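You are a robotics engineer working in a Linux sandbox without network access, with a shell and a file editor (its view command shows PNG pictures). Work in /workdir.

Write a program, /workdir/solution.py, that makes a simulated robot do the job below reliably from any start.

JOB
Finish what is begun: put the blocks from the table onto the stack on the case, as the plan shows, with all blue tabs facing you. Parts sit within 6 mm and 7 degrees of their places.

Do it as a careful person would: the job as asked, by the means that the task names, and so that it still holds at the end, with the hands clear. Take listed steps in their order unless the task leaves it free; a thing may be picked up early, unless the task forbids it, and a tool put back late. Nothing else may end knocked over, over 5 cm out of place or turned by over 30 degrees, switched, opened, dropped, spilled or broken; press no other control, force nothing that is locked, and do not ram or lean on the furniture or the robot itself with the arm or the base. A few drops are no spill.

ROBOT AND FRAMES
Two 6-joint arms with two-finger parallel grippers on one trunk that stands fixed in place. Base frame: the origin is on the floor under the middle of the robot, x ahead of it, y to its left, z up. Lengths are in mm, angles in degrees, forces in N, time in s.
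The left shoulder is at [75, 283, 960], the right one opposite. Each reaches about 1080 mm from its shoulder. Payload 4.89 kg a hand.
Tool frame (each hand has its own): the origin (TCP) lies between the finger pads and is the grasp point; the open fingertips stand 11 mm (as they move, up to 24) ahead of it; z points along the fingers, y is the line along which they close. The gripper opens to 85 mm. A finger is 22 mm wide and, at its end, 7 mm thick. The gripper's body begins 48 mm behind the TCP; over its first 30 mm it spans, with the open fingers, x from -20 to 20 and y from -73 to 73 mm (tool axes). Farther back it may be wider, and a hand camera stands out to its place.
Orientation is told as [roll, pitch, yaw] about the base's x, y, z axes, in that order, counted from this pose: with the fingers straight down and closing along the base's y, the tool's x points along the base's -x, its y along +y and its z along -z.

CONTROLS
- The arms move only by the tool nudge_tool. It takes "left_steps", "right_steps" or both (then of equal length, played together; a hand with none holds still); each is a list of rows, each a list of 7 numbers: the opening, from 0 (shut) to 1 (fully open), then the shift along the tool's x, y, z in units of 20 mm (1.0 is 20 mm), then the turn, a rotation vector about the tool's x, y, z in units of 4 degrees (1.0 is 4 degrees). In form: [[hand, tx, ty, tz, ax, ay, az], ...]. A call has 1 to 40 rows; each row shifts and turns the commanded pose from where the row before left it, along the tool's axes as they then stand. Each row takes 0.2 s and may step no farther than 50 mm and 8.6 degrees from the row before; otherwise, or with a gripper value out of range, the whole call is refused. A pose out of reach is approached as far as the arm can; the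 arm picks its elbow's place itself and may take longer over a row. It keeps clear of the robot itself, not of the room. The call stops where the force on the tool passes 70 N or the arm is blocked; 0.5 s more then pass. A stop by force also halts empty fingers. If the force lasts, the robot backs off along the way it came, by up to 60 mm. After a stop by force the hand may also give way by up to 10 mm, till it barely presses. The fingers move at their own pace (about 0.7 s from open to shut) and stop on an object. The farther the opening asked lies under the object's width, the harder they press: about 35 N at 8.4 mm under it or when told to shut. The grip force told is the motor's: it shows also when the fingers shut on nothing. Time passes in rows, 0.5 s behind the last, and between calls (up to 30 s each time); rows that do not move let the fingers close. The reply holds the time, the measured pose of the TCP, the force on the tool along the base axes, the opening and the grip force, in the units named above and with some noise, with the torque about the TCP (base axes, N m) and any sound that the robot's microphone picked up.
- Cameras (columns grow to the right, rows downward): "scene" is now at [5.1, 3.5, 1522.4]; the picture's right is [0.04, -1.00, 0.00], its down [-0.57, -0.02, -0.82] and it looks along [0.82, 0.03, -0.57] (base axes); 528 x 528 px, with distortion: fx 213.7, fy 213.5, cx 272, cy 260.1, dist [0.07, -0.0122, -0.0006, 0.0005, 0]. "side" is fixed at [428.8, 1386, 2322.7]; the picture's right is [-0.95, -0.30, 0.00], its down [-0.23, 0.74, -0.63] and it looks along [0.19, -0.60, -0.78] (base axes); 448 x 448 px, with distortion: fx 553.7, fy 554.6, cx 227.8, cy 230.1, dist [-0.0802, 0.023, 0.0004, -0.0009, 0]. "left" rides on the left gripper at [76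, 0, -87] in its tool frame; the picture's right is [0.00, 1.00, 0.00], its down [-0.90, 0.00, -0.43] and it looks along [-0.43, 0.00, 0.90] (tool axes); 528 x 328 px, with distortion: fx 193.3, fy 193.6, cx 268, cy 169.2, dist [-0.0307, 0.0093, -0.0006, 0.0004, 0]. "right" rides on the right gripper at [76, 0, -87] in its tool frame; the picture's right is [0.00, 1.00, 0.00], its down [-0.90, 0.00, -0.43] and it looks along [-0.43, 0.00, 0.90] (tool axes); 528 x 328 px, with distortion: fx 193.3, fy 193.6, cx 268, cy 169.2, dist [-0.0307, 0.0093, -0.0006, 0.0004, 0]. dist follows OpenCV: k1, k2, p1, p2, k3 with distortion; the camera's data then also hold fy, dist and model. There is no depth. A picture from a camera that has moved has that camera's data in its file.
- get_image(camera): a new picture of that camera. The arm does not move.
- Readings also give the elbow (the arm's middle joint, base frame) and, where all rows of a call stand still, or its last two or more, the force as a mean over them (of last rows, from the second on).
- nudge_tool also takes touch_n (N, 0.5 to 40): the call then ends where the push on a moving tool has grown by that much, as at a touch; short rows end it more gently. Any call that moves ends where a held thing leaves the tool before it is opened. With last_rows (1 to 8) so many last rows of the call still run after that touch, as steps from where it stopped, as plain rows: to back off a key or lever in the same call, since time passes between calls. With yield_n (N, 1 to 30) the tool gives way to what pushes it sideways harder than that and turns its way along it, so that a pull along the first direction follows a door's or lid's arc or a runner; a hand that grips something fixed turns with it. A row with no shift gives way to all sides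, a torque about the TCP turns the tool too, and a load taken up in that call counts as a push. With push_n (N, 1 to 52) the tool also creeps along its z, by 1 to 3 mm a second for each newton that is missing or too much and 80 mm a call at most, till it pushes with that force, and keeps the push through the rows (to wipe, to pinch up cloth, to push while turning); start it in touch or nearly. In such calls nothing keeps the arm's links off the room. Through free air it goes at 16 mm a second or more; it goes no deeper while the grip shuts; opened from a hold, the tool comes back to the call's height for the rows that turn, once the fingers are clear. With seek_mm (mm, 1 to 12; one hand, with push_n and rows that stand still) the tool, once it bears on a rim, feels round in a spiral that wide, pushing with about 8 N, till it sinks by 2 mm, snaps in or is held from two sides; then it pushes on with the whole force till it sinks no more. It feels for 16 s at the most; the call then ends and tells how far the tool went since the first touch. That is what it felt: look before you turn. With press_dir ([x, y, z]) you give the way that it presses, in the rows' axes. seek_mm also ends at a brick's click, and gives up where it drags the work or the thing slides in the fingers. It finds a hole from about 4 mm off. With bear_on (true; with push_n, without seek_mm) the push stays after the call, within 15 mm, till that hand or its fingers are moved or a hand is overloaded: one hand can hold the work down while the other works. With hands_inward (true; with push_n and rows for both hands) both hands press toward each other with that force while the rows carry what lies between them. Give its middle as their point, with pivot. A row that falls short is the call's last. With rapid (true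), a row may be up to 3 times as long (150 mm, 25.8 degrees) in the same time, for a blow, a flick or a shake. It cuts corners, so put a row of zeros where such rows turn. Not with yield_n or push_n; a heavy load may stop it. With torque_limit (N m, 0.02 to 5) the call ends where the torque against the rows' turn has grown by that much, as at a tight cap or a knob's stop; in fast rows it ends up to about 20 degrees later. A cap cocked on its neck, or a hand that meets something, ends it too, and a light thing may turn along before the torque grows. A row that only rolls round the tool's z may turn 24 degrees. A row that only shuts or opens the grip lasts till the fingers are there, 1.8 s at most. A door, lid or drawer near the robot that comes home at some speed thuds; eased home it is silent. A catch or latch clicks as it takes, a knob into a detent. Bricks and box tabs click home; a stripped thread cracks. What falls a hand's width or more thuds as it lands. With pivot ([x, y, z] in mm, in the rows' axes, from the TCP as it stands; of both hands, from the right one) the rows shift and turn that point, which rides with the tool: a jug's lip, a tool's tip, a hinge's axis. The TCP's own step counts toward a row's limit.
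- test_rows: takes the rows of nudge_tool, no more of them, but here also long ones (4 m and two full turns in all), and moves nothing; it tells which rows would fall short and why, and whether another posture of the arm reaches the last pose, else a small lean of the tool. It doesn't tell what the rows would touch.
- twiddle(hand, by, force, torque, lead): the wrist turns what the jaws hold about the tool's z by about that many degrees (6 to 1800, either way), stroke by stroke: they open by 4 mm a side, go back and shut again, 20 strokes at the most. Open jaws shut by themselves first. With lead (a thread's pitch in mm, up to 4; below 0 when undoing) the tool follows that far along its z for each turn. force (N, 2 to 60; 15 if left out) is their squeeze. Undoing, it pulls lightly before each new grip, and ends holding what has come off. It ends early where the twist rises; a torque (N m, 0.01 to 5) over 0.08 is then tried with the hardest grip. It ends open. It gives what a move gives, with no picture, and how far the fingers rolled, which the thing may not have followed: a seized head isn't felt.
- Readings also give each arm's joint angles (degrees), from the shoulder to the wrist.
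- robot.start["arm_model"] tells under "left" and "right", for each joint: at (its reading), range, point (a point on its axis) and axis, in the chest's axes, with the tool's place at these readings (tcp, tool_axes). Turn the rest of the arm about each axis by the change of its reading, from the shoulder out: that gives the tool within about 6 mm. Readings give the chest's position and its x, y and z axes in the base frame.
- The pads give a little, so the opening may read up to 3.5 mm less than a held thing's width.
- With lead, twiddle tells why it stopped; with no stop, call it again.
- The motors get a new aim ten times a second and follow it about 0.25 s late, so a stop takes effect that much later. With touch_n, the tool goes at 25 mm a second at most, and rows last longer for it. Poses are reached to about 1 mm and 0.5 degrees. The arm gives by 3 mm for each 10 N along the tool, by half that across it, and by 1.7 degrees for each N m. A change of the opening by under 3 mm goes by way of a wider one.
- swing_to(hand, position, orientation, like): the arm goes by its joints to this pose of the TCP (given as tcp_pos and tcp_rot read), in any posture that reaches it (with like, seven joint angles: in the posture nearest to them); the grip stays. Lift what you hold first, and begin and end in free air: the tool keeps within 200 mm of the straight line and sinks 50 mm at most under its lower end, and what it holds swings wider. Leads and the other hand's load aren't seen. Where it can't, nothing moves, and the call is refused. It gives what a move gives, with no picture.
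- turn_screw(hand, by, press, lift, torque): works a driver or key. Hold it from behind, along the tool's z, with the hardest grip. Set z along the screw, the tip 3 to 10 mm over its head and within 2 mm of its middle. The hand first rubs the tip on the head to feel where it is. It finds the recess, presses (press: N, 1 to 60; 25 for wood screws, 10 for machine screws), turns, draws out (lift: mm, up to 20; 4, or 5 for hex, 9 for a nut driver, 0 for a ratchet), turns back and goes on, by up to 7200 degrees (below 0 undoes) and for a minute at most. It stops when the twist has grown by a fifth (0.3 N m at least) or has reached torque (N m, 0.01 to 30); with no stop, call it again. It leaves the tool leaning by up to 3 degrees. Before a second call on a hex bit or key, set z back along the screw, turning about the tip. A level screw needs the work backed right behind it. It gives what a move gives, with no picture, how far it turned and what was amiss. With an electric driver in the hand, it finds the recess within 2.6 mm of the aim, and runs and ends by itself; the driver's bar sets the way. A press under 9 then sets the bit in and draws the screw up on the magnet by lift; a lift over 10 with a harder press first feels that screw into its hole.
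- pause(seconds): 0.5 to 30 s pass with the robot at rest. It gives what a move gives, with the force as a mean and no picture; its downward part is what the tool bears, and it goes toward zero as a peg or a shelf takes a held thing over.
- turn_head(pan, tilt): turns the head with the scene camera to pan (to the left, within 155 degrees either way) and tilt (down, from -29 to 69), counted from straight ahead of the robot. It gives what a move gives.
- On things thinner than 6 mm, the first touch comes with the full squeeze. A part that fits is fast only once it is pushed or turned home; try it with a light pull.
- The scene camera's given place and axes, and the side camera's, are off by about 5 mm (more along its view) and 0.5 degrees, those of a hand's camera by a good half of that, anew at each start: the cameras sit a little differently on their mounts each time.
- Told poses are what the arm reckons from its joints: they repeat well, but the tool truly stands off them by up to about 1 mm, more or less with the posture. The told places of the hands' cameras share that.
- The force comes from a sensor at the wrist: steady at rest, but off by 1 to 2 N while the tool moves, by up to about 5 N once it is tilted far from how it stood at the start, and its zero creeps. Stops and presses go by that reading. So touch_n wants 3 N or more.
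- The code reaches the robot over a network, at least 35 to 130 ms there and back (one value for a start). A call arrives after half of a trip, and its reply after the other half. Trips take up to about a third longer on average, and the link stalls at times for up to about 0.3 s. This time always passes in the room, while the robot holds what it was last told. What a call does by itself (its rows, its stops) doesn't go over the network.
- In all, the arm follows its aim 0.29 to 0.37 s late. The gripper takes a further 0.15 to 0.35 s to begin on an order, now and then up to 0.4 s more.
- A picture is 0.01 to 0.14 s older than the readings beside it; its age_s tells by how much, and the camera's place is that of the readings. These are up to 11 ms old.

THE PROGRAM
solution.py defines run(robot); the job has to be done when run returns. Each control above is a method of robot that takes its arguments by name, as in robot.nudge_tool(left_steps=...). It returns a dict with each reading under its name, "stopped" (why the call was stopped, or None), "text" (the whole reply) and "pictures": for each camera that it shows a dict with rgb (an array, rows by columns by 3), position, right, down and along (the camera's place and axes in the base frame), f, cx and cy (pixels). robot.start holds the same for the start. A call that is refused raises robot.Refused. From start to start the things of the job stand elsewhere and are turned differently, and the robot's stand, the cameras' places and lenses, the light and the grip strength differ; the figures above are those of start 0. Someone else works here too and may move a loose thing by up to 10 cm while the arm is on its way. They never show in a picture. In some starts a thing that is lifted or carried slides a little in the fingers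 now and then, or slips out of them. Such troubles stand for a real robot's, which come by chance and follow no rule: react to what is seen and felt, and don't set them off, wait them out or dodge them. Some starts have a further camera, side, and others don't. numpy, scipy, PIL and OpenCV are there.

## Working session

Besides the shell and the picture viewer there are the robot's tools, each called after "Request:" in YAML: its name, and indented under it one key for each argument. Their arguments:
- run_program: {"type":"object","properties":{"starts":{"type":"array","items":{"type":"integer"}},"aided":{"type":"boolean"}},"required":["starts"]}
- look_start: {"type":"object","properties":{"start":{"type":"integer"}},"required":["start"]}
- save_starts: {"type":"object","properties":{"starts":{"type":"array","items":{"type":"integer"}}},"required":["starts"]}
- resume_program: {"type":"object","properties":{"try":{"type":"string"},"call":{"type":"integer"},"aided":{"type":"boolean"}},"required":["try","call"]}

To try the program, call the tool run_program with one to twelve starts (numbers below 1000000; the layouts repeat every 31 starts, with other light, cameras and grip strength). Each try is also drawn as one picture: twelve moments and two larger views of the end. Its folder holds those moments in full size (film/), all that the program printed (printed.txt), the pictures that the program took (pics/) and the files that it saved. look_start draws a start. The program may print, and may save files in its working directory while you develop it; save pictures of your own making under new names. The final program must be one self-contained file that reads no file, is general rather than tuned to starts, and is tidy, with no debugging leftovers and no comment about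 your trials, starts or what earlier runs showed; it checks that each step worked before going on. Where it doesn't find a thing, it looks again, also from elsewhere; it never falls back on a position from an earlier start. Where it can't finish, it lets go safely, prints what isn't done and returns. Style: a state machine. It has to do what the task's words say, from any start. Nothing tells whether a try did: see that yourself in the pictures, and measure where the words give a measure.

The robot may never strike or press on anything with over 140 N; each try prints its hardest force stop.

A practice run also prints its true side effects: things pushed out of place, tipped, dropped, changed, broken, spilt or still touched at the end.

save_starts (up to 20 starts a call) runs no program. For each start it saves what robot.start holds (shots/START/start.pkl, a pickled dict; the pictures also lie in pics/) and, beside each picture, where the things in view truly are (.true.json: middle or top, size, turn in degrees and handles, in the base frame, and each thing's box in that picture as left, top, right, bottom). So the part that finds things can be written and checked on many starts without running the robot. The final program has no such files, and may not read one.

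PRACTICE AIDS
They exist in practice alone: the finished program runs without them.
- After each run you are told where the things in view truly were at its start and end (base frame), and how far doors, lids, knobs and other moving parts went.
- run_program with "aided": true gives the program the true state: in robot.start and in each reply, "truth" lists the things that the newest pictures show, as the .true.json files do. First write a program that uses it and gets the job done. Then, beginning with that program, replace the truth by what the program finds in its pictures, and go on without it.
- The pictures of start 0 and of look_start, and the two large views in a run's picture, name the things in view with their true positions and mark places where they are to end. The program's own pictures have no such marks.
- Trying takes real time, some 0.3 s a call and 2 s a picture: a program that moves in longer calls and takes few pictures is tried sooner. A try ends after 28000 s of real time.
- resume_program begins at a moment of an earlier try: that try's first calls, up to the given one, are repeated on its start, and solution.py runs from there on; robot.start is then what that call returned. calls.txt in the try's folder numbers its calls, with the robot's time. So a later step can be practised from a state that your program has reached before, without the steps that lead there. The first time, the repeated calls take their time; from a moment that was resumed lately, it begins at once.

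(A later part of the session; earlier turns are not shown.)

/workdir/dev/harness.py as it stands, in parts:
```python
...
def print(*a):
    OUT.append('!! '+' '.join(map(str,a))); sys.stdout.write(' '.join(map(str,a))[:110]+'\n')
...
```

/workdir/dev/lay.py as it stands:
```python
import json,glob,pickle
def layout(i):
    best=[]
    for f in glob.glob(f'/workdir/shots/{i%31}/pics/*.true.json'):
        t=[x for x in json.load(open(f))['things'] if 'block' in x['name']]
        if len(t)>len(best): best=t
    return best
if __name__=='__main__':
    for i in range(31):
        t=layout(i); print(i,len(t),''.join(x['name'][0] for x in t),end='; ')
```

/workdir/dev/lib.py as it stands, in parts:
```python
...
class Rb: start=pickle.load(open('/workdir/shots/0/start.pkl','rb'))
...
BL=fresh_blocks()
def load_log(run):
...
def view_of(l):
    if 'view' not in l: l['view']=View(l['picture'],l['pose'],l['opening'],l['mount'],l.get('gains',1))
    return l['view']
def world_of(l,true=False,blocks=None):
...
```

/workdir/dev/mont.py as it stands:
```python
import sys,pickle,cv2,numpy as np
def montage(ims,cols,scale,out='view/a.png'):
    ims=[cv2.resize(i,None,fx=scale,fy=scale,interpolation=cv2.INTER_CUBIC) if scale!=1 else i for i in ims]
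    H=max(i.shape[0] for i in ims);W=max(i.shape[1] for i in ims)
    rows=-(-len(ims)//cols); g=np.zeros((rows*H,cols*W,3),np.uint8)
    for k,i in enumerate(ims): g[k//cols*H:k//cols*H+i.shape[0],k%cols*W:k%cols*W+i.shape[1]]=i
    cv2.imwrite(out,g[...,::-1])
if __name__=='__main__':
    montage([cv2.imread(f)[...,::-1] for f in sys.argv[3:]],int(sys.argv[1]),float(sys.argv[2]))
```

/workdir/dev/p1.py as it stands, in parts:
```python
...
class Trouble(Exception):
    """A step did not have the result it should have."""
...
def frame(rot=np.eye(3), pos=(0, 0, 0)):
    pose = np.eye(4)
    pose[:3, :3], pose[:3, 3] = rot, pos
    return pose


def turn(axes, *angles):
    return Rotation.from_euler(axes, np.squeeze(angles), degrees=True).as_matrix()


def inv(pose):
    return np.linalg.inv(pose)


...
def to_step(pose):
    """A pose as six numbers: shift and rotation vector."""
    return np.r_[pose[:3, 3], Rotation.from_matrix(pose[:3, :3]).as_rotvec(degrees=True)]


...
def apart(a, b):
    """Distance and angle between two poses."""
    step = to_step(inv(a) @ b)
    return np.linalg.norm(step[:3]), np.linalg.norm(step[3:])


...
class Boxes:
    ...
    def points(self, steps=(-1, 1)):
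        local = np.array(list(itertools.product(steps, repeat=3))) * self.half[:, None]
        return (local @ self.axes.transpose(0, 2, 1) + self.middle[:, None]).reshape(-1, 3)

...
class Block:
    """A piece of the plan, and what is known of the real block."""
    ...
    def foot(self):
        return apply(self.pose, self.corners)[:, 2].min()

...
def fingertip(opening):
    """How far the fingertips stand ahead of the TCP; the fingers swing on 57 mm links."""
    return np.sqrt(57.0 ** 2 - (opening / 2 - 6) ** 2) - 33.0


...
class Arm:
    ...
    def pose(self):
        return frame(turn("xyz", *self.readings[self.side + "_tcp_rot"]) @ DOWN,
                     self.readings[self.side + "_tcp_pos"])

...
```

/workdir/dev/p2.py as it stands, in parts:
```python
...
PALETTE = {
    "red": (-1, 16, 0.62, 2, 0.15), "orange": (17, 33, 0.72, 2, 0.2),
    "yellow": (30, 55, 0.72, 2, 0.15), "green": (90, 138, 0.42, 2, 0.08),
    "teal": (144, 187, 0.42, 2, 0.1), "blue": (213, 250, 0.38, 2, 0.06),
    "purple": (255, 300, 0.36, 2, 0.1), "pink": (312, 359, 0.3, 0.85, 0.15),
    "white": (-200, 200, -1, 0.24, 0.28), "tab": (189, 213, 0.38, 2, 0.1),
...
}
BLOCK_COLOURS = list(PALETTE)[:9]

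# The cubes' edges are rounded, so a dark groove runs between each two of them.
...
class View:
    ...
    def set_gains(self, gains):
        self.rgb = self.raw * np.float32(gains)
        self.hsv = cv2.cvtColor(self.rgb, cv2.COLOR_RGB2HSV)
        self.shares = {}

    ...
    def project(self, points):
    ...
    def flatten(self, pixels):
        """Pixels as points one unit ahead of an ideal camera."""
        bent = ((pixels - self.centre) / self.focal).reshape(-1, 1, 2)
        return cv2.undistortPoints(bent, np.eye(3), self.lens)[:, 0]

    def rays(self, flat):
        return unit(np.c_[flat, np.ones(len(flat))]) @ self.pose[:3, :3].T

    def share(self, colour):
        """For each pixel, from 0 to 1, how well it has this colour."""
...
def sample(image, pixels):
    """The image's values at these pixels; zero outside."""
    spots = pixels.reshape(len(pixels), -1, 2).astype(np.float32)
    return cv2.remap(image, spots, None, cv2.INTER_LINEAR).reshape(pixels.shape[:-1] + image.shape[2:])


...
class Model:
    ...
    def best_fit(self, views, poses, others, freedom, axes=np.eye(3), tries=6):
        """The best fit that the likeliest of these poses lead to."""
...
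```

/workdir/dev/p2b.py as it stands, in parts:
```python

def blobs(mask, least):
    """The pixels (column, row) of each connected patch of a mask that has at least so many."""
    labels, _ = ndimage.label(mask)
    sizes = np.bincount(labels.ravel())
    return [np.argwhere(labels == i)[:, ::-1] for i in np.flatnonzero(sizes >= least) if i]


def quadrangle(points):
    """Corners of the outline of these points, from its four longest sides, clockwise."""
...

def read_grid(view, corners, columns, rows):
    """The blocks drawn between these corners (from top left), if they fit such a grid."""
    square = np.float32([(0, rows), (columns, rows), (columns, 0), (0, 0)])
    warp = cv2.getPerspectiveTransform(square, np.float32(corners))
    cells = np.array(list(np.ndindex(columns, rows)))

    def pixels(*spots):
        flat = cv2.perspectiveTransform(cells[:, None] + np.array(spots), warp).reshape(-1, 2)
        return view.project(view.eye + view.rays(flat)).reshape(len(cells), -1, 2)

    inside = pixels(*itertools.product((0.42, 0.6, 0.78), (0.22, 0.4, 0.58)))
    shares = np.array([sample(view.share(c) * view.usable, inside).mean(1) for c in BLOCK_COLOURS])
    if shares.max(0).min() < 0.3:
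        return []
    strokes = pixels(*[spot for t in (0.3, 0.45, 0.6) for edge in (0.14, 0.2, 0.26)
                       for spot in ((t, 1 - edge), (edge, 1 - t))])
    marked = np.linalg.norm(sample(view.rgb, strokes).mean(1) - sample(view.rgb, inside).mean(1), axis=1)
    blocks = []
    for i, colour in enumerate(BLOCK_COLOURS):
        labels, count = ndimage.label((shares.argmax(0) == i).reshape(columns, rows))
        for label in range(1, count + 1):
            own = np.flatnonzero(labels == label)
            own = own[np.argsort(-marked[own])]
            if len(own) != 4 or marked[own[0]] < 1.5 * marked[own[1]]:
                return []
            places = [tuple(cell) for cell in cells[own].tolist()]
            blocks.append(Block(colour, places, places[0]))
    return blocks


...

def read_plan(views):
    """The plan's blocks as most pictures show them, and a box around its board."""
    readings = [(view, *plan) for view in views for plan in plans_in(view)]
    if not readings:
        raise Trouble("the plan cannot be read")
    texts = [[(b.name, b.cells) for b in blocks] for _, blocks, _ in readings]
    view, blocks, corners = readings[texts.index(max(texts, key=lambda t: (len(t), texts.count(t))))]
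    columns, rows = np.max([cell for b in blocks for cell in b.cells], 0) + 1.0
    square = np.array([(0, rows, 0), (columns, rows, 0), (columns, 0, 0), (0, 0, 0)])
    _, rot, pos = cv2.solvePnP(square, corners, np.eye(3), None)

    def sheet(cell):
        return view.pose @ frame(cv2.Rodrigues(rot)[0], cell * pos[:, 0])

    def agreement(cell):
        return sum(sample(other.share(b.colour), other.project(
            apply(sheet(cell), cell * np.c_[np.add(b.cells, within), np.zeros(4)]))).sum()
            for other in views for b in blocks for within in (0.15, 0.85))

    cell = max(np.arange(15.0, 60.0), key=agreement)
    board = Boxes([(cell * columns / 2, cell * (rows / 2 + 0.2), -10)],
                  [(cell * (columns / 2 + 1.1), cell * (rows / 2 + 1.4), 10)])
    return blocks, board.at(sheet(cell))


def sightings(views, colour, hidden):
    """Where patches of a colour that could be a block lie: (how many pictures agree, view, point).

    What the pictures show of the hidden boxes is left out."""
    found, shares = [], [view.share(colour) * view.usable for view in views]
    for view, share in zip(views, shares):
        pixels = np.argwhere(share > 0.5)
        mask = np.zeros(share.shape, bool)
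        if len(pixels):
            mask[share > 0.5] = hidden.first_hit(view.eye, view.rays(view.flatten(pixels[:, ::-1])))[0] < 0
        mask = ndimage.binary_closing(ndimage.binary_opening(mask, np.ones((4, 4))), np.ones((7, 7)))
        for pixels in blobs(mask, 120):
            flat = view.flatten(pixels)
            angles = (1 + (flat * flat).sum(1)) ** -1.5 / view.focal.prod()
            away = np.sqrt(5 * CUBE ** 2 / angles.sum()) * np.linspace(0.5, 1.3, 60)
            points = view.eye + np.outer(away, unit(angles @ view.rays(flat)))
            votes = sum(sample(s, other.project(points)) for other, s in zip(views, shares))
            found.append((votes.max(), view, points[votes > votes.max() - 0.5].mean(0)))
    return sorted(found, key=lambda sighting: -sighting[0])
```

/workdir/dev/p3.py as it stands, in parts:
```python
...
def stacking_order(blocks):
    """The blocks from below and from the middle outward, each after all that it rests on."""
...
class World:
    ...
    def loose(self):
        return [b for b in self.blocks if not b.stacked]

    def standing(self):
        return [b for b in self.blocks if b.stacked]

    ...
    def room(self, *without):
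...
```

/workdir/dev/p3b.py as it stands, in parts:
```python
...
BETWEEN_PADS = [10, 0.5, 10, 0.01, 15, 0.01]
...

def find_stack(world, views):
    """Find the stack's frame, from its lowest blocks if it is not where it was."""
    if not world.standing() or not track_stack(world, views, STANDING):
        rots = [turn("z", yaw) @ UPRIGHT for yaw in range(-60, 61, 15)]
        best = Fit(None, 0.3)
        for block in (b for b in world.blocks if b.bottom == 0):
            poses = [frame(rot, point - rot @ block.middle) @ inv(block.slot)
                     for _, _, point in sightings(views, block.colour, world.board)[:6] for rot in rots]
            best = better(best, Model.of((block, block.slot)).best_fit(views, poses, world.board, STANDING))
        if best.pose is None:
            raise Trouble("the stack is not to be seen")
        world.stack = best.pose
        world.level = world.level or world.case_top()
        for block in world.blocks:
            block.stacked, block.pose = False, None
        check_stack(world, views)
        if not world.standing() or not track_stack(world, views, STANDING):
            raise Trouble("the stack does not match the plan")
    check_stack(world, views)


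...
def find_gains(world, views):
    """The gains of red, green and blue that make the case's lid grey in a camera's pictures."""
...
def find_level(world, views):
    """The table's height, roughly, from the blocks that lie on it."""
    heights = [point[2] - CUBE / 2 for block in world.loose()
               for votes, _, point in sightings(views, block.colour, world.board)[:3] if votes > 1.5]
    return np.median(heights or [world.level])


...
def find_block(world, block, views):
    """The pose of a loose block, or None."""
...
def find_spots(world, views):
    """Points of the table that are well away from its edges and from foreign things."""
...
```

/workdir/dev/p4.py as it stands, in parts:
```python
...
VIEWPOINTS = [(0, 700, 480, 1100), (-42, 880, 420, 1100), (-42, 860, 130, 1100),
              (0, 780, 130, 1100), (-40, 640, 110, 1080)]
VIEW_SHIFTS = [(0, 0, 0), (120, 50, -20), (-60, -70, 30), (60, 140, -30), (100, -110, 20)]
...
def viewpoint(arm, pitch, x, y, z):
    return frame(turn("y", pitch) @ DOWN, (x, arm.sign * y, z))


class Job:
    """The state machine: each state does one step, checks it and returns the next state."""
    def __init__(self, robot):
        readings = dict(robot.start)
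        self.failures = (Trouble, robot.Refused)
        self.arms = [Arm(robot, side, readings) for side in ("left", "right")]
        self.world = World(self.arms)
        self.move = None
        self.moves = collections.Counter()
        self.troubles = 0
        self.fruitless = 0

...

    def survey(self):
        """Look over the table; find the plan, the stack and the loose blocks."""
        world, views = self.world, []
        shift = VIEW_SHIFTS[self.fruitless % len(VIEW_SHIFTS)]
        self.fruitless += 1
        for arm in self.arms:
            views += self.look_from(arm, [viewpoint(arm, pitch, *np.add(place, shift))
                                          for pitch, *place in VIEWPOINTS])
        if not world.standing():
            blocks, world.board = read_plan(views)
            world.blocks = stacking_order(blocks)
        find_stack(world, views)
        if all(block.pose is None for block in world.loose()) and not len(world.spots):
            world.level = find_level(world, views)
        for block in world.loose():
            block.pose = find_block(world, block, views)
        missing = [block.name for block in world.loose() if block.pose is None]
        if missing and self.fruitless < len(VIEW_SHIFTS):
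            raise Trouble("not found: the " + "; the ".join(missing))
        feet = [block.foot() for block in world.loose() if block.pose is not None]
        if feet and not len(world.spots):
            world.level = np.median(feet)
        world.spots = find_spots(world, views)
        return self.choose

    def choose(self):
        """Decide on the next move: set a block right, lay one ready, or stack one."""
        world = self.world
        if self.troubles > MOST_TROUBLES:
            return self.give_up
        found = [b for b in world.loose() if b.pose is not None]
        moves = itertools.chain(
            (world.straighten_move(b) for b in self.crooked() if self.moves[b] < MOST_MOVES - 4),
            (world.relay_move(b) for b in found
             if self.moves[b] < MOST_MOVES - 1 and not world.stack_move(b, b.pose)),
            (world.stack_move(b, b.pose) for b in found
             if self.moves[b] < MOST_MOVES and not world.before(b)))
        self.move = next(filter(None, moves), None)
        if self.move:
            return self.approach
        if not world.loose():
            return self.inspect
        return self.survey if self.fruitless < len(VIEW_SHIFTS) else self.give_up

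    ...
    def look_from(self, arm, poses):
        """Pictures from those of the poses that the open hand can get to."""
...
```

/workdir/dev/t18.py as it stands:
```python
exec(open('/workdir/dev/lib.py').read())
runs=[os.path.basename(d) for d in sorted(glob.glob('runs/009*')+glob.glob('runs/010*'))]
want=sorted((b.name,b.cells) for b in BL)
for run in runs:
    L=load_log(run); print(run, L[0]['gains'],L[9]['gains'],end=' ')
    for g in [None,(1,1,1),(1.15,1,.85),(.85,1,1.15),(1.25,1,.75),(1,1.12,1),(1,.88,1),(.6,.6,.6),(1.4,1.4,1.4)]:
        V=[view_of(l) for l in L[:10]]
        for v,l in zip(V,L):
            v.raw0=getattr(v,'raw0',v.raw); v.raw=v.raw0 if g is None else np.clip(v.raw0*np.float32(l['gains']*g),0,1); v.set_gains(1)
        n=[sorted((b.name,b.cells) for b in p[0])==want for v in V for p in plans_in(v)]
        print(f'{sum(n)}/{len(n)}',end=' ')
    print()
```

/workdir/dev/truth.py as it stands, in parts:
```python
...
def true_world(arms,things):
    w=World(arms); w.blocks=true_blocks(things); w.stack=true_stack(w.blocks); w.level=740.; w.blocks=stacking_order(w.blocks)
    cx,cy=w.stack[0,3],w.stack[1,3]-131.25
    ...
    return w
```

View /workdir/view/a.png

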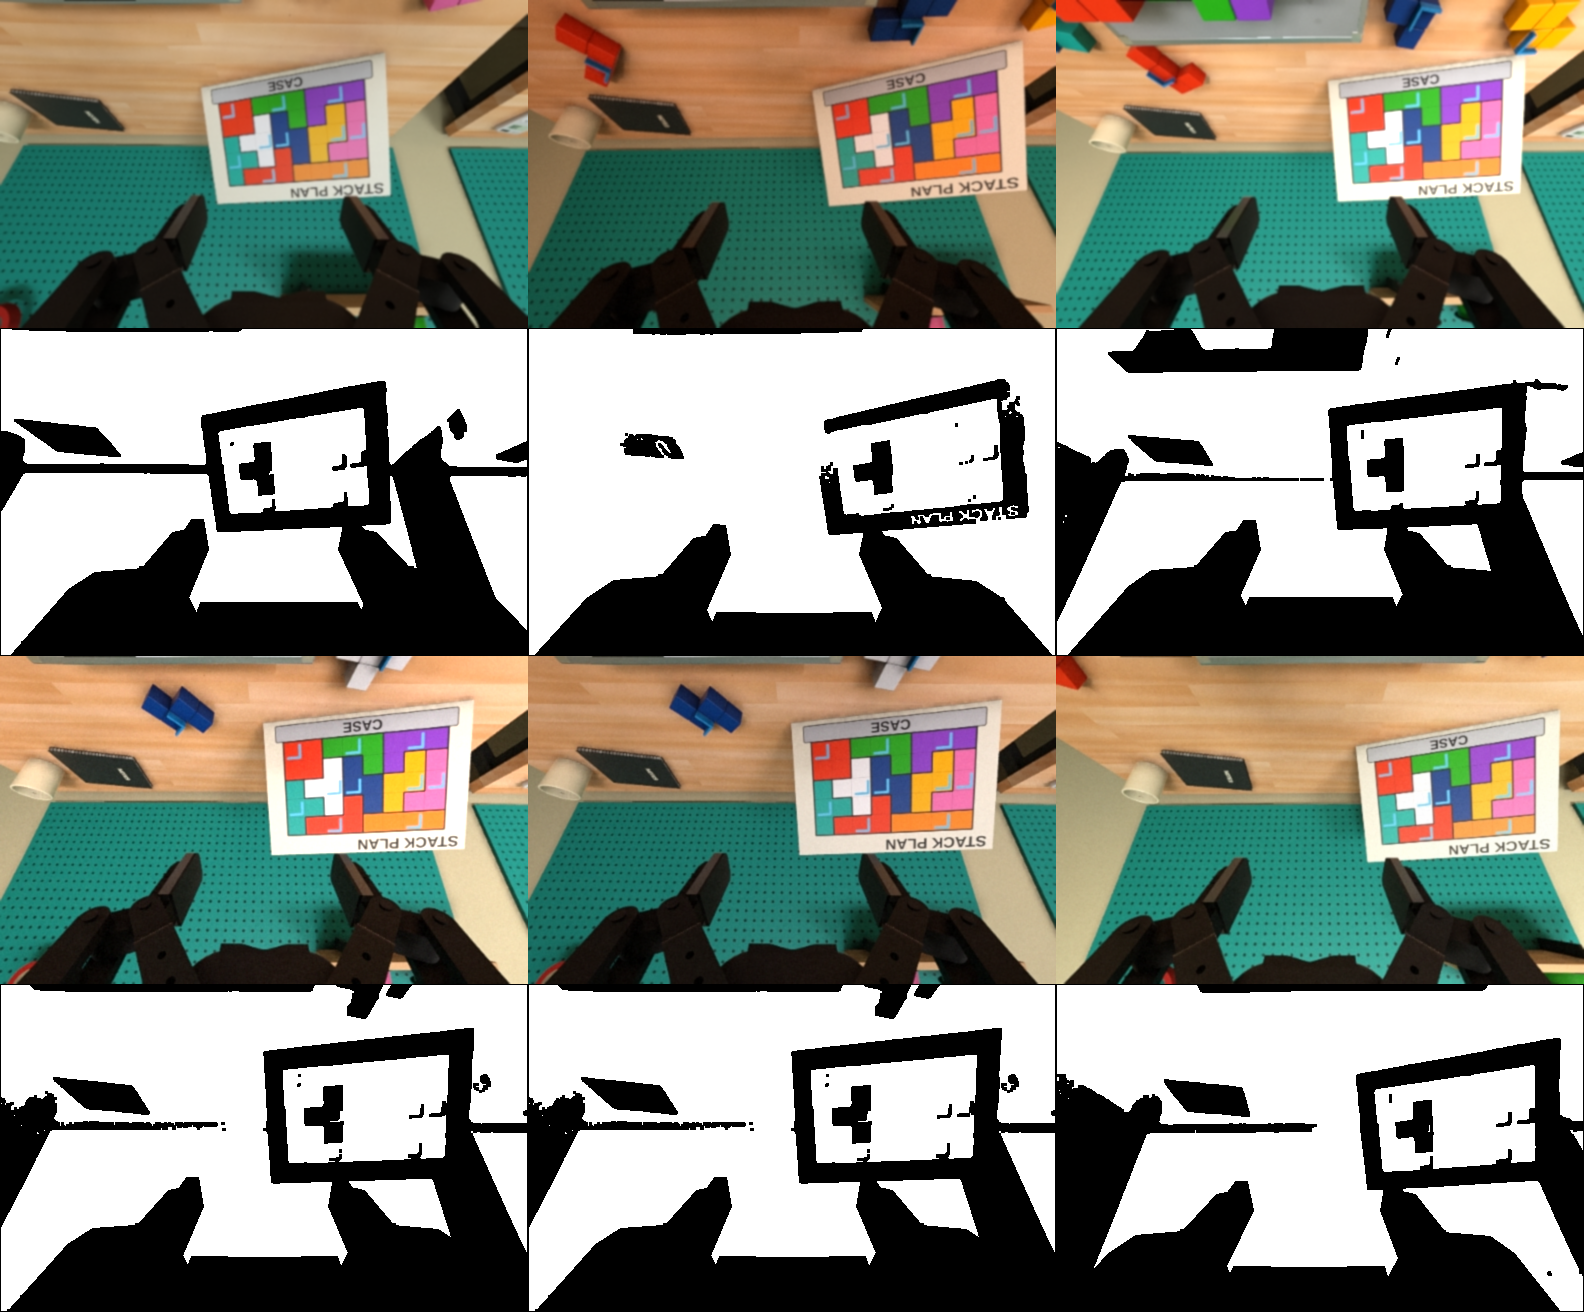

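```bash
cd /workdir/dev && python - <<'EOF'
s=open('p2b.py').read()
a=s.index('def read_grid'); b=s.index('def read_plan')
s=s[:a]+'''def chroma(rgb):
    """Colours as complex numbers: zero for grey, and strong ones on the unit circle by hue."""
    hue, saturation, _ = cv2.cvtColor(np.float32(rgb).reshape(-1, 1, 3), cv2.COLOR_RGB2HSV).T
    return (np.minimum(saturation / 0.4, 1) * np.exp(1j * np.radians(hue))).reshape(rgb.shape[:-1])


def inks_of(colours):
    """The ink that each colour shows, in the light that explains them best."""
    lights = [bright * np.array([1 + warm, 1 + green, 1 - warm]) for bright, warm, green
              in itertools.product((1, 1.2, 1.4), np.linspace(-0.2, 0.2, 5), (-0.1, 0, 0.1))]
    shown = chroma(np.minimum(np.array(lights)[:, None] * list(INKS.values()), 1))
    misfit = np.abs(shown[:, None] - chroma(colours)[:, None])
    return np.array(list(INKS))[misfit[misfit.min(2).sum(1).argmin()].argmin(1)]


def read_grid(view, corners, columns, rows):
    """The blocks drawn between these corners (from top left), if they fit such a grid."""
    square = np.float32([(0, rows), (columns, rows), (columns, 0), (0, 0)])
    warp = cv2.getPerspectiveTransform(square, np.float32(corners))
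    cells = np.array(list(np.ndindex(columns, rows)))

    def colours(across, up):
        spots = cells[:, None] + np.array(list(itertools.product(across, up)))
        flat = cv2.perspectiveTransform(spots, warp).reshape(-1, 2)
        return sample(view.raw, view.project(view.eye + view.rays(flat)).reshape(spots.shape))

    inside = colours((0.42, 0.6, 0.78), (0.22, 0.4, 0.58))
    if np.quantile(inside.std(1).max(1), 0.9) > 0.06 * inside.mean():
        return []
    strokes = colours((0.3, 0.45, 0.6), (0.74, 0.8, 0.86)), colours((0.14, 0.2, 0.26), (0.4, 0.55, 0.7))
    marked = np.linalg.norm(np.mean(strokes, 2) - inside.mean(1), axis=2).min(0)
    inks, blocks = inks_of(inside.mean(1)), []
    for colour in INKS:
        labels, count = ndimage.label((inks == colour).reshape(columns, rows))
        for label in range(1, count + 1):
            own = np.flatnonzero(labels == label)
            own = own[np.argsort(-marked[own])]
            if len(own) != 4 or marked[own[0]] < 1.5 * marked[own[1]]:
                return []
            places = [tuple(cell) for cell in cells[own].tolist()]
            blocks.append(Block(colour, places, places[0]))
    return blocks


def plans_in(view):
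    """Each plan that a picture shows in full: its blocks, and its corners as flat points."""
    masks = [ndimage.binary_closing(np.abs(chroma(view.raw * gains)) * view.usable > 0.75, np.ones((3, 3)))
             for gains in ([1, 1, 1], [0.87, 1, 1.15], [0.78, 1, 1.3])]
    for pixels in itertools.chain(*(blobs(mask, 1500) for mask in masks)):
        areas = [sample(view.share(colour), pixels[::20]).mean() for colour in INKS]
        corners = quadrangle(view.flatten(pixels)) if np.sum(np.greater(areas, 0.03)) >= 4 else []
        if len(corners) == 4:
            upward = (corners + np.roll(corners, -1, 0)) @ view.pose[2, :2]
            corners = np.roll(corners, -upward.argmax(), 0)
            for columns, rows in itertools.product(range(2, 13), range(2, 9)):
                blocks = read_grid(view, corners, columns, rows) if columns * rows % 4 == 0 else []
                if len(blocks) >= 4:
                    yield blocks, corners


'''+s[b:]
s=s.replace('''

def blobs(''','''

# ---------------------------------------------------------------- reading the plan

INKS = {"red": (0.9, 0.27, 0.18), "orange": (1.0, 0.58, 0.24), "yellow": (1.0, 0.73, 0.18),
        "green": (0.21, 0.61, 0.15), "teal": (0.22, 0.65, 0.6), "blue": (0.2, 0.29, 0.52),
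        "purple": (0.57, 0.27, 0.75), "pink": (0.97, 0.48, 0.7), "white": (0.95, 0.95, 0.95)}


def blobs(''',1)
a=s.index('def sightings'); sight=s[a:]; s=s[:a].rstrip()+'\n'
open('p2b.py','w').write(s)
s=open('p3b.py').read()
s=s.replace('def find_stack(',sight+'\n\ndef find_stack(',1)
open('p3b.py','w').write(s)
s=open('p2.py').read()
s=s.replace('BLOCK_COLOURS = list(PALETTE)[:9]\n','')
open('p2.py','w').write(s)
EOF
cd .. && time python dev/t18.py
```

```text
009_start0 [1.04 1.01 0.96] [1.03 1.01 0.96] 6/6 7/7 6/6 4/4 2/3 6/6 7/7 7/7 4/7 
009_start16 [1.   1.01 0.99] [1.02 1.   0.98] 5/5 5/5 5/5 3/3 0/0 5/5 6/6 5/5 5/5 
009_start3 [0.98 1.02 1.01] [1.06 0.99 0.96] 4/4 4/4 4/6 2/2 2/3 4/5 4/4 4/4 4/5 
010_start100 [0.99 1.02 0.99] [1.03 1.   0.97] 4/4 4/4 4/4 2/2 0/1 4/4 4/4 4/4 4/4 
010_start101 [1. 1. 1.] [1.   1.   0.99] 4/4 4/4 2/3 1/1 0/0 4/4 4/4 4/4 4/4 
010_start102 [0.97 1.01 1.02] [0.95 1.   1.05] 6/6 6/6 6/6 2/2 2/2 5/5 6/6 6/6 6/6 
010_start103 [0.98 1.01 1.02] [1.01 1.   0.99] 4/4 4/4 4/4 2/2 2/2 4/4 4/4 4/4 5/5 
010_start104 [1.08 0.99 0.94] [1.05 1.02 0.94] 3/3 5/5 4/4 2/2 0/0 4/4 5/5 5/5 6/6 
010_start105 [1.02 0.99 0.98] [1.   0.99 1.01] 7/7 8/8 8/8 2/2 2/2 7/7 6/6 8/8 6/6 
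010_start106 [1.   1.01 0.99] [1. 1. 1.] 6/6 6/6 3/3 3/3 0/1 6/6 6/6 6/6 6/6 
010_start107 [0.88 1.03 1.12] [1. 1. 1.] 2/2 5/5 4/4 3/3 0/0 5/5 5/5 5/5 3/3 
010_start108 [1.02 1.01 0.97] [1.02 1.   0.98] 4/4 4/4 4/4 2/2 2/2 4/4 5/5 4/4 6/6 
010_start110 [0.99 0.99 1.01] [1.   0.99 1.01] 4/4 4/4 2/2 2/2 0/0 4/4 4/4 4/4 4/4 
010_start111 [0.99 1.01 1.01] [0.97 1.02 1.02] 4/4 4/4 4/4 2/2 0/0 4/4 4/4 4/4 4/4 
010_start112 [0.93 1.   1.07] [1.02 1.   0.99] 4/4 6/6 4/4 3/3 0/0 6/6 6/6 6/6 6/6 
real	2m58.465s
user	2m57.128s
sys	0m2.331s
```

```bash
cd /workdir && cat > dev/t21.py <<'EOF'
exec(open('/workdir/dev/lib.py').read())
want=sorted((b.name,b.cells) for b in BL)
for run,g in [('009_start0',(1.4,1.4,1.4)),('009_start3',(1.15,1,.85)),('009_start3',(1,1.12,1)),('010_start100',(1.25,1,.75)),('010_start101',(1.15,1,.85))]:
    L=load_log(run)
    V=[view_of(l) for l in L[:10]]
    for i,(v,l) in enumerate(zip(V,L)):
        v.raw=np.clip(v.raw*np.float32(l['gains']*g),0,1); v.set_gains(1)
        for p in plans_in(v):
            got=sorted((b.name,b.cells) for b in p[0])
            if got!=want: print(run,i,len(got),[x for x in got if x not in want])
EOF
python dev/t21.py
```

```text
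009_start0 4 10 [('white block of column 6, row 2', [(5, 1), (5, 2), (5, 3), (6, 2)])]
009_start0 9 10 [('white block of column 6, row 2', [(5, 1), (5, 2), (5, 3), (6, 2)])]
009_start0 9 10 [('white block of column 6, row 2', [(5, 1), (5, 2), (5, 3), (6, 2)])]
009_start3 4 10 [('red block of column 5, row 5', [(4, 3), (4, 4), (5, 4), (6, 4)])]
009_start3 4 10 [('red block of column 5, row 5', [(4, 3), (4, 4), (5, 4), (6, 4)])]
009_start3 9 10 [('teal block of column 8, row 5', [(6, 3), (7, 2), (7, 3), (7, 4)])]
010_start100 1 10 [('yellow block of column 6, row 3', [(5, 1), (5, 2), (5, 3), (6, 2)])]
010_start101 1 10 [('orange block of column 6, row 3', [(5, 1), (5, 2), (5, 3), (6, 2)])]
```

```bash
cd /workdir/dev && python - <<'EOF'
s=open('p2b.py').read()
s=s.replace('saturation / 0.4','saturation / 0.6').replace('view.usable > 0.75','view.usable > 0.5')
a=s.index('    texts = '); b=s.index('    columns, rows = np.max')
s=s[:a]+'''    readings.sort(key=lambda reading: -cv2.contourArea(np.float32(reading[2])))
    texts = [[(b.name, b.cells) for b in blocks] for _, blocks, _ in readings]
    likeliest = max(texts, key=lambda text: (len(text), texts[:4].count(text)))
    view, blocks, corners = readings[texts.index(likeliest)]
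'''+s[b:]
s=s.replace("as most pictures show them","as the nearest pictures show them")
open('p2b.py','w').write(s)
EOF
cd .. && cat > dev/t18.py <<'EOF'
exec(open('/workdir/dev/lib.py').read())
runs=[os.path.basename(d) for d in sorted(glob.glob('runs/009*')+glob.glob('runs/010*'))]
want=sorted((b.name,b.cells) for b in BL)
for run in runs[int(sys.argv[1])::2]:
    L=load_log(run); out=[run]
    for g in [None,(1.15,1,.85),(.85,1,1.15),(1,1.12,1),(1.4,1.4,1.4),(1.45,1.3,1.15)]:
        V=[view_of(l) for l in L[:10]]
        for v,l in zip(V,L):
            v.raw0=getattr(v,'raw0',v.raw); v.raw=v.raw0 if g is None else np.clip(v.raw0*np.float32(l['gains']*g),0,1); v.set_gains(1)
        try:
            bl,bd=read_plan(V); out.append(str(int(sorted((b.name,b.cells) for b in bl)==want))+str(bd.middle[0].round().astype(int)))
        except Trouble: out.append('--')
    print(*out)
EOF
python dev/t18.py 0 > /tmp/a & python dev/t18.py 1; wait; cat /tmp/a
```

```text
009_start16 1[1192  305  881] 1[1193  305  882] 1[1192  306  880] 1[1193  304  881] 1[1198  310  878] 1[1192  304  881]
010_start100 1[1144  299  880] 1[1144  299  880] 1[1144  299  880] 1[1153  302  876] 1[1144  299  880] 1[1152  300  876]
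010_start102 1[1138  384  878] 1[1138  384  878] 1[1135  380  880] 1[1135  383  880] 1[1139  383  877] 1[1140  386  877]
010_start104 1[1135  329  876] 1[1134  329  876] 1[1135  328  875] 1[1133  328  877] 1[1135  329  876] 1[1132  328  879]
010_start106 1[1146  450  871] 1[1148  451  872] 1[1139  443  877] 1[1145  449  874] 1[1148  451  872] 1[1147  450  873]
010_start108 1[1147  339  883] 1[1147  340  882] 1[1149  339  881] 1[1146  339  882] 1[1147  340  882] 1[1146  336  883]
010_start111 1[1153  322  877] 1[1153  322  877] 1[1159  325  874] 1[1163  325  873] 1[1153  321  878] 1[1159  325  873]
009_start0 1[1110  397  877] 1[1108  396  879] 1[1114  401  874] 1[1108  396  879] 1[1108  396  879] 1[1112  401  877]
009_start3 1[1110  337  875] 1[1110  337  875] 1[1110  339  873] 1[1110  337  875] 1[1110  337  875] 1[1110  339  875]
010_start101 1[1175  308  876] 1[1175  308  876] 1[1168  305  879] 1[1167  304  880] 1[1175  308  876] 1[1171  309  879]
010_start103 1[1142  364  874] 1[1142  363  874] 1[1136  359  876] 1[1143  362  871] 1[1134  358  878] 1[1138  363  876]
010_start105 1[1152  181  874] 1[1148  176  878] 1[1146  176  878] 1[1155  181  872] 1[1153  181  875] 1[1148  179  879]
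010_start107 1[1136  401  874] 1[1133  397  877] 1[1131  397  878] 1[1133  402  875] 1[1131  396  879] 1[1133  397  877]
010_start110 1[1118  268  879] 1[1118  268  879] 1[1119  268  879] 1[1126  272  877] 1[1118  268  879] 1[1118  268  880]
010_start112 1[1198  272  870] 1[1204  277  868] 1[1203  276  867] 1[1198  272  870] 1[1194  267  874] 1[1198  272  870]
```

```bash
cd /workdir/dev && python - <<'EOF'
s=open('p4.py').read()
a=s.index('    def survey(self):'); b=s.index('    def choose(self):')
s=s[:a]+'''    def survey(self):
        """Look over the table with both hands, from other places each time."""
        shift = VIEW_SHIFTS[self.fruitless % len(VIEW_SHIFTS)]
        self.fruitless += 1
        for arm in self.arms:
            self.views[arm] = self.look_from(arm, [viewpoint(arm, pitch, *np.add(place, shift))
                                                   for pitch, *place in VIEWPOINTS])
        return self.search if self.world.standing() else self.orient

    def orient(self):
        """Read the plan, and find the stack, the cameras' colour balance and the table."""
        world, views = self.world, sum(self.views.values(), [])
        blocks, world.board = read_plan(views)
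        world.blocks = stacking_order(blocks)
        find_stack(world, views)
        for arm in self.arms:
            arm.gains = find_gains(world, self.views[arm])
            for view in self.views[arm]:
                view.set_gains(arm.gains)
        if not len(world.spots):
            world.level = find_level(world, views)
        return self.search

    def search(self):
        """Find every block, and the free places on the table."""
        world, views = self.world, sum(self.views.values(), [])
        find_stack(world, views)
        for block in world.loose():
            block.pose = find_block(world, block, views)
        missing = [block.name for block in world.loose() if block.pose is None]
        if missing and self.fruitless < len(VIEW_SHIFTS):
            raise Trouble("not found: the " + "; the ".join(missing))
        feet = [block.foot() for block in world.loose() if block.pose is not None]
        if feet and not len(world.spots):
            world.level = np.median(feet)
        world.spots = find_spots(world, views)
        return self.choose

'''+s[b:]
s=s.replace("        self.move = None\n        self.moves =","        self.views = {}\n        self.move = None\n        self.moves =")
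open('p4.py','w').write(s)
EOF
cd .. && cat > dev/t22.py <<'EOF'
exec(open('/workdir/dev/lib.py').read())
Rb.Refused=KeyError
runs=[os.path.basename(d) for d in sorted(glob.glob('runs/009*')+glob.glob('runs/010*'))]
M=[]
def DBG(*a):
    if a[0] in('find','check'): M.append((a[0],a[1],a[-1]))
g=eval(sys.argv[2])
for run in runs[int(sys.argv[1])::2]:
    L=load_log(run); V=[view_of(l) for l in L[:10]]
    for v,l in zip(V,L):
        if g: v.raw=np.clip(v.raw*np.float32(l['gains']*g),0,1)
        v.set_gains(1)
    j=Job(Rb); j.views={j.arms[0]:V[:5],j.arms[1]:V[5:]}; t=time.time()
    try: j.orient(); lv=j.world.level; M.clear(); j.search()
    except Trouble as e: print('   ',e)
    tw=true_world(j.arms,layout(int(run[9:])%31))
    err=[apart(b.pose,t.pose) for b,t in zip(j.world.blocks,tw.blocks) if b.pose is not None]
    ch=[m[2] for m in M if m[0]=='check']
    print(run[9:],f'{time.time()-t:.0f}s',round(lv),round(j.world.level,1),len(j.world.spots),np.max(err,0).round(1),*ch[:3],max(ch[3:]),'|',*[f'{m[1][:2]}{m[2]}' for m in M if m[0]=='find'])
EOF
cat > dev/both.sh <<'EOF'
#!/bin/bash
export OMP_NUM_THREADS=1 OPENBLAS_NUM_THREADS=1
f=$1; shift; cd /workdir
python dev/$f 0 "$@" > /tmp/a 2>&1 & python dev/$f 1 "$@"; wait; cat /tmp/a
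EOF
chmod +x dev/both.sh; time dev/both.sh t22.py None
```

```text
16 47s 744 740.8 906 [3.3 0.7] 0.71 0.71 0.68 0.14 | bl0.58 wh0.67 ye0.66 pi0.6 te0.66 re0.65 or0.66
100 43s 737 739.9 832 [2.8 1.9] 0.67 0.69 0.67 0.14 | bl0.64 wh0.59 ye0.64 pi0.62 te0.72 re0.71 or0.73
102 43s 753 742.3 873 [5.3 0.8] 0.74 0.75 0.73 0.15 | bl0.63 wh0.65 ye0.63 pi0.63 te0.66 re0.63 or0.67
104 39s 733 738.7 873 [5.9 1. ] 0.75 0.77 0.7 0.15 | bl0.7 wh0.66 ye0.68 pi0.67 te0.62 re0.66 or0.67
106 35s 735 737.9 914 [10.8  0.8] 0.8 0.77 0.8 0.15 | bl0.65 wh0.71 ye0.66 pi0.67 te0.73 re0.67 or0.72
108 43s 737 741.2 817 [2.7 0.7] 0.75 0.76 0.73 0.15 | bl0.66 wh0.77 ye0.72 pi0.66 te0.7 re0.67 or0.71
111 37s 744 740.2 817 [3.6 0.9] 0.73 0.71 0.73 0.16 | bl0.65 wh0.72 ye0.67 pi0.67 te0.74 re0.68 or0.69
0 43s 749 740.3 835 [4.  1.4] 0.72 0.69 0.69 0.17 | bl0.58 wh0.64 ye0.62 pi0.64 te0.69 re0.62 or0.68
3 41s 756 740.3 863 [2.6 0.8] 0.76 0.79 0.74 0.16 | bl0.63 wh0.74 ye0.67 pi0.72 te0.69 re0.66 or0.69
101 47s 740 739.7 893 [3.9 0.5] 0.73 0.69 0.72 0.17 | bl0.69 wh0.67 ye0.71 pi0.67 te0.7 re0.64 or0.69
103 45s 733 737.7 883 [3.4 0.4] 0.73 0.76 0.68 0.15 | bl0.61 wh0.64 ye0.69 pi0.69 te0.68 re0.65 or0.71
105 36s 745 739.3 852 [3.1 0.5] 0.75 0.77 0.69 0.13 | bl0.64 wh0.7 ye0.71 pi0.69 te0.7 re0.66 or0.76
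107 87s 736 737.4 882 [5.1 1.7] 0.64 0.66 0.61 0.14 | bl0.56 bl0.56 bl0.57 wh0.67 ye0.53 ye0.53 ye0.53 pi0.69 te0.61 re0.55 re0.55 re0.55 or0.56 or0.56 or0.56
110 37s 741 740.3 829 [2.3 0.9] 0.78 0.77 0.76 0.15 | bl0.66 wh0.69 ye0.7 pi0.65 te0.73 re0.75 or0.76
112 50s 733 737.9 872 [6.6 0.4] 0.7 0.69 0.69 0.14 | bl0.59 wh0.52 wh0.52 wh0.52 ye0.59 pi0.65 te0.62 re0.64 or0.68
real	6m27.222s
user	11m6.979s
sys	0m2.875s
```

```bash
cd /workdir && cat > dev/t23.py <<'EOF'
exec(open('/workdir/dev/lib.py').read())
runs=[os.path.basename(d) for d in sorted(glob.glob('runs/009*')+glob.glob('runs/010*'))]
R=[]
for run in runs[int(sys.argv[1])::2]:
    L=load_log(run)
    for l in L:
        if l['tag'] in('lower','lift') and l['opening']<10 and l['i']<56:
            w=world_of(l,True); b=w.cur; v=view_of(l); true=b.pose; C=frame(pos=b.middle)
            if l['tag']=='lift': nominal=l['grasp']
            if abs(nominal[2,2])<.999 or abs(nominal[1,1])<.99: continue
            believed=v.tool@inv(nominal); axes=v.tool[:3,:3]; others=w.room(b).boxes
            pads = v.tool @ frame(pos=(0, 0, fingertip(v.opening) - 6))
            poses = [pads @ frame(turn("y", angle), (x, 0, z)) @ inv(pads) @ believed for x, z, angle in itertools.product((-7, 0, 7), (-5, 0, 5, 10), range(-30, 31, 10))]
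            F=[b.model.best_fit([v],[believed],others,[10,.5,10,.01,.01,.01],axes),b.model.best_fit([v],[believed],others,BETWEEN_PADS,axes),b.model.best_fit([v],poses,others,BETWEEN_PADS,axes,tries=4)]
            e=lambda p:to_step(inv(true@C)@p@C)[[0,1,2,4]]
            R.append((run,l['i'],l['tag'],b.colour,e(believed),[(e(f.pose),f.merit) for f in F]))
pickle.dump(R,open(f'/tmp/h{sys.argv[1]}.pkl','wb'))
EOF
time dev/both.sh t23.py; python - <<'EOF'
import pickle,numpy as np
np.set_printoptions(precision=1,suppress=True,linewidth=200)
R=sum((pickle.load(open(f'/tmp/h{i}.pkl','rb')) for i in (0,1)),[])
print(len(R))
for r in R:
    if max(np.abs(e).max() for e,m in r[5])>2.4 or np.abs(r[4]).max()>2.5: print(r[0][9:],*r[1:5],*[f'{e}{m:.2f}' for e,m in r[5]])
np.set_printoptions(precision=2)
E=np.array([[r[4]]+[e for e,m in r[5]] for r in R if np.abs(r[4]).max()<2.5]); print(E.mean(0),E.std(0),np.abs(E).max(0),sep='\n')
M=np.array([[m for e,m in r[5]] for r in R if np.abs(r[4]).max()<2.5]); print(np.sort(M[:,0])[:8],np.sort(M[:,1]-M[:,0])[-8:],np.sort(M[:,2]-M[:,0])[-8:])
EOF
```

```text
347
0 27 lower yellow [-3.6 -0.5  1.5  3. ] [-1.5 -0.4 -0.3  3. ]0.61 [-0.8 -0.4 -1.3  0.8]0.72 [-0.8 -0.4 -1.3  0.8]0.72
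0 28 lower yellow [-4.2 -0.9  1.7  3. ] [-2.2 -0.9 -0.5  3. ]0.59 [-1.4 -0.9 -0.8  0.8]0.69 [-1.4 -0.9 -1.1  0.6]0.69
0 29 lower yellow [-3.9 -0.5  0.9  3. ] [-2.1 -0.5 -2.   3. ]0.66 [-1.6 -0.4 -1.9  1.9]0.68 [-1.5 -0.4 -2.1  1.6]0.69
0 49 lower orange [-0.3  0.3  3.4 -1. ] [-0.1  0.6  0.2 -1. ]0.78 [-0.2  0.6  0.7 -0.3]0.79 [-0.2  0.6  0.7 -0.3]0.79
0 50 lower orange [-0.2  0.2  3.1 -1.1] [ 0.   0.5 -0.1 -1.1]0.75 [-0.4  0.5 -0.2  0. ]0.75 [-0.5  0.6  0.1  0.2]0.76
3 27 lower yellow [-7.  -0.2  2.6  5.7] [-2.5  0.1 -0.3  5.7]0.58 [-0.3 -0.4 -0.1  0.6]0.76 [-0.3 -0.4 -0.1  0.6]0.76
3 28 lower yellow [-6.4 -0.5  3.1  5.8] [-2.  -0.3  0.4  5.8]0.57 [ 0.  -0.7  0.3  1.2]0.72 [ 0.  -0.7  0.3  1.2]0.72
3 29 lower yellow [-6.7  0.1  3.   5.8] [-2.2  0.4  0.3  5.8]0.58 [-0.4  0.  -0.2  1.5]0.69 [-0.5  0.  -0.3  1.4]0.69
101 22 lower white [ 1.9  0.8  1.1 -4.1] [-0.2  0.7  1.5 -4.1]0.56 [0.  0.6 0.2 0.6]0.78 [0.  0.6 0.2 0.6]0.78
101 23 lower white [ 1.7  0.2  1.6 -3.9] [ 0.9  0.2  1.4 -3.9]0.54 [-0.5 -0.2  1.4  1.1]0.77 [-0.5 -0.2  1.4  1.1]0.77
101 24 lower white [ 1.5  0.1  1.7 -3.9] [-0.1 -0.   2.2 -3.9]0.56 [-0.8 -0.2  1.6  0.5]0.74 [-0.8 -0.2  1.6  0.5]0.74
101 40 lower teal [ 2.2 -0.   1.6 -3. ] [ 0.3  0.1  0.6 -3. ]0.54 [-0.8  0.   0.9 -0.4]0.63 [-0.8  0.   0.9 -0.3]0.63
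101 41 lower teal [ 2.2 -0.5  2.4 -3.5] [ 0.4 -0.4  1.1 -3.5]0.56 [-0.7 -0.5  1.6 -0.9]0.65 [-0.8 -0.5  1.6 -0.7]0.65
101 45 lower red [-0.7 -0.2  2.1  0.1] [-0.4 -0.1  2.1  0.1]0.78 [-0.6  0.1  2.9 -0.6]0.79 [-0.6  0.1  2.9 -0.6]0.79
101 49 lift orange [ 1.2 -0.6  4.1 -0.2] [ 0.6 -0.6  0.6 -0.2]0.73 [ 0.1 -0.5  1.8  1.9]0.80 [ 0.1 -0.5  1.8  1.9]0.80
101 50 lower orange [ 2.5 -0.6  7.7 -6.4] [ 1.7 -0.8 -3.1 -6.4]0.55 [ 0.  -0.2  1.5 -0.9]0.81 [-0.  -0.1  1.7 -0.7]0.81
101 51 lower orange [ 2.4 -0.   7.9 -6.5] [ 1.6 -0.1 -3.  -6.5]0.58 [-0.1  0.3  1.2 -1. ]0.78 [-0.1  0.3  1.2 -0.9]0.79
105 40 lower red [ 6.1 -0.4  4.8 -2.9] [ 0.2 -0.2  2.5 -2.9]0.70 [-0.5 -0.2  1.8 -0.8]0.78 [-0.5 -0.2  1.8 -0.8]0.78
105 41 lower red [ 5.6  0.4  5.  -3.1] [-0.2  0.6  2.6 -3.1]0.70 [-1.1  0.6  2.2 -0.9]0.76 [-1.   0.5  2.1 -0.8]0.77
16 20 lift white [-1.2  0.4  0.6  0.1] [-0.6  0.4  0.7  0.1]0.57 [-0.6  0.4  0.7  0.1]0.56 [  8.8   0.4  10.3 -29.5]0.49
100 43 lift red [-2.9 -0.7  0.5  0.1] [-1.1 -1.1  0.8  0.1]0.71 [-1.1 -1.1  0.7  0.3]0.71 [-1.  -1.1  0.5  0.4]0.72
100 44 lower red [-2.8 -0.8  0.6  0.5] [-1.4 -0.9  1.1  0.5]0.75 [-1.4 -0.8  1.6 -0.3]0.75 [-1.4 -0.8  1.5 -0.2]0.75
100 45 lower red [-3.  -0.5  1.1  0.5] [-1.3 -0.6  1.1  0.5]0.73 [-1.6 -0.6  2.1 -0.3]0.75 [-1.5 -0.6  1.9 -0.5]0.76
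100 46 lower red [-3.2 -0.9  0.4  0.5] [-1.5 -1.1  0.5  0.5]0.74 [-1.8 -1.   1.4 -0.3]0.75 [-1.8 -1.   1.2 -0.2]0.75
100 47 lower red [-3.4 -0.1  0.5 -0. ] [-2.1 -0.2  1.2 -0. ]0.72 [-2.3 -0.2  1.6 -0.7]0.71 [-2.1 -0.2  1.2 -0.2]0.73
102 16 lower blue [-1.4  0.6  3.1  2.9] [-1.2  0.7  1.6  2.9]0.58 [ 0.5  0.3 -0.3 -0.2]0.68 [ 0.6  0.3 -0.3 -0.1]0.69
102 17 lower blue [-1.6  0.1  3.6  2.8] [ 0.4  0.  -1.7  2.8]0.60 [-0.   0.2  0.8 -0.3]0.67 [ 0.2  0.1  0.3 -0.4]0.67
102 39 lower teal [ 3.4  0.3  7.5 -2.4] [-0.   0.6  1.1 -2.4]0.54 [-1.   0.6  0.9 -0.2]0.63 [-1.   0.6  0.9 -0.1]0.62
102 40 lower teal [ 3.9  0.2  7.  -2.3] [ 0.5  0.5  0.6 -2.3]0.58 [-0.5  0.4  0.4 -0.1]0.64 [-0.5  0.4  0.4 -0.1]0.64
102 44 lower red [-1.9 -0.5  1.4  0.8] [-0.3 -0.4  1.2  0.8]0.72 [-0.5 -0.1  2.4 -0.6]0.76 [-0.5 -0.1  2.5 -0.7]0.76
102 49 lower orange [ 1.3 -0.   2.8 -4.1] [-0.4  0.2  4.8 -4.1]0.65 [-0.8  0.2  0.4 -0.1]0.76 [-0.8  0.1  0.3 -0.1]0.76
102 50 lower orange [ 1.9 -0.4  3.6 -3.6] [ 1.4 -0.1  3.8 -3.6]0.65 [-0.4 -0.2  1.4  0.4]0.71 [-0.4 -0.2  1.3  0.3]0.72
104 49 lower orange [ 3.  -0.3  2.7 -4.3] [ 1.3 -0.1  0.1 -4.3]0.68 [ 0.6 -0.   1.2 -0.4]0.81 [ 0.6 -0.   1.1 -0.4]0.81
104 50 lower orange [ 2.8  0.   2.7 -3.5] [ 1.6  0.2 -2.5 -3.5]0.66 [0.3 0.3 1.4 0.9]0.77 [0.3 0.3 1.3 0.9]0.77
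106 15 lift blue [ 0.1 -0.3  0.3  0.3] [ 1.3 -0.6 -0.2  0.3]0.65 [ 3.8 -0.3  0.8 -5.8]0.62 [ 1.3 -0.6 -0.2  0.9]0.66
106 16 lower blue [-1.5 -0.8  3.5  3.4] [-1.9 -0.7  1.3  3.4]0.58 [-0.7 -0.7  0.7  0.4]0.73 [-0.7 -0.7  0.7  0.4]0.73
106 17 lower blue [-1.8 -1.1  3.1  3.3] [-0.9 -1.  -2.   3.3]0.67 [-1.1 -1.   0.7  0.1]0.74 [-1.1 -1.   0.7  0. ]0.74
106 27 lower yellow [ 0.9 -1.   2.7 -2. ] [-0.2 -1.   1.  -2. ]0.63 [-0.6 -1.1  0.4  0.3]0.74 [-0.6 -1.1  0.3  0.3]0.74
106 29 lower yellow [ 0.3 -0.7  2.8 -2. ] [-0.6 -0.8  1.3 -2. ]0.57 [-0.8 -0.6  1.  -0.1]0.68 [-0.9 -0.6  1.   0. ]0.68
106 39 lower teal [-1.2 -0.2  1.8  3. ] [-0.5 -0.1  1.   3. ]0.58 [-0.8 -0.2  0.6  1.4]0.64 [-1.  -0.3  0.3  0.1]0.65
106 40 lower teal [-1.9 -0.2  1.8  3.1] [-0.9 -0.2  1.7  3.1]0.61 [-1.1 -0.2  1.3  1. ]0.67 [-1.1 -0.2  1.2  0.9]0.67
111 28 lower yellow [-0.5 -0.1  2.5 -2.6] [-0.2 -0.1 -0.3 -2.6]0.62 [-0.6  0.   0.3  0.6]0.74 [-0.6  0.   0.3  0.5]0.74
111 29 lower yellow [ 0.2 -0.1  2.2 -2.6] [ 1.9  0.3  1.7 -2.6]0.62 [ 0.3 -0.   0.1  0.3]0.70 [ 0.2 -0.   0.   0.4]0.70
111 30 lower yellow [-0.2 -0.5  2.1 -2.6] [ 1.4 -0.2  1.3 -2.6]0.65 [-0.2 -0.3 -0.4  0.2]0.71 [-0.3 -0.3 -0.5  0.3]0.71
[[-0.24 -0.    0.41  0.03]
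 [-0.16  0.05  0.36  0.03]
 [-0.17  0.07  0.41 -0.08]
 [-0.15  0.06  0.41 -0.14]]
[[0.8  0.48 0.77 0.43]
 [0.6  0.52 0.75 0.43]
 [0.64 0.52 0.76 0.7 ]
 [0.79 0.52 0.96 1.79]]
[[ 2.43  1.72  2.29  2.3 ]
 [ 1.85  1.72  2.37  2.3 ]
 [ 3.77  1.72  2.87  5.82]
 [ 8.81  1.72 10.28 29.54]]
[0.49 0.5  0.52 0.52 0.56 0.57 0.57 0.58] [0.04 0.04 0.05 0.05 0.06 0.08 0.09 0.12] [0.04 0.05 0.05 0.05 0.07 0.09 0.1  0.12]
real	1m14.848s
user	2m24.342s
sys	0m0.886s
```

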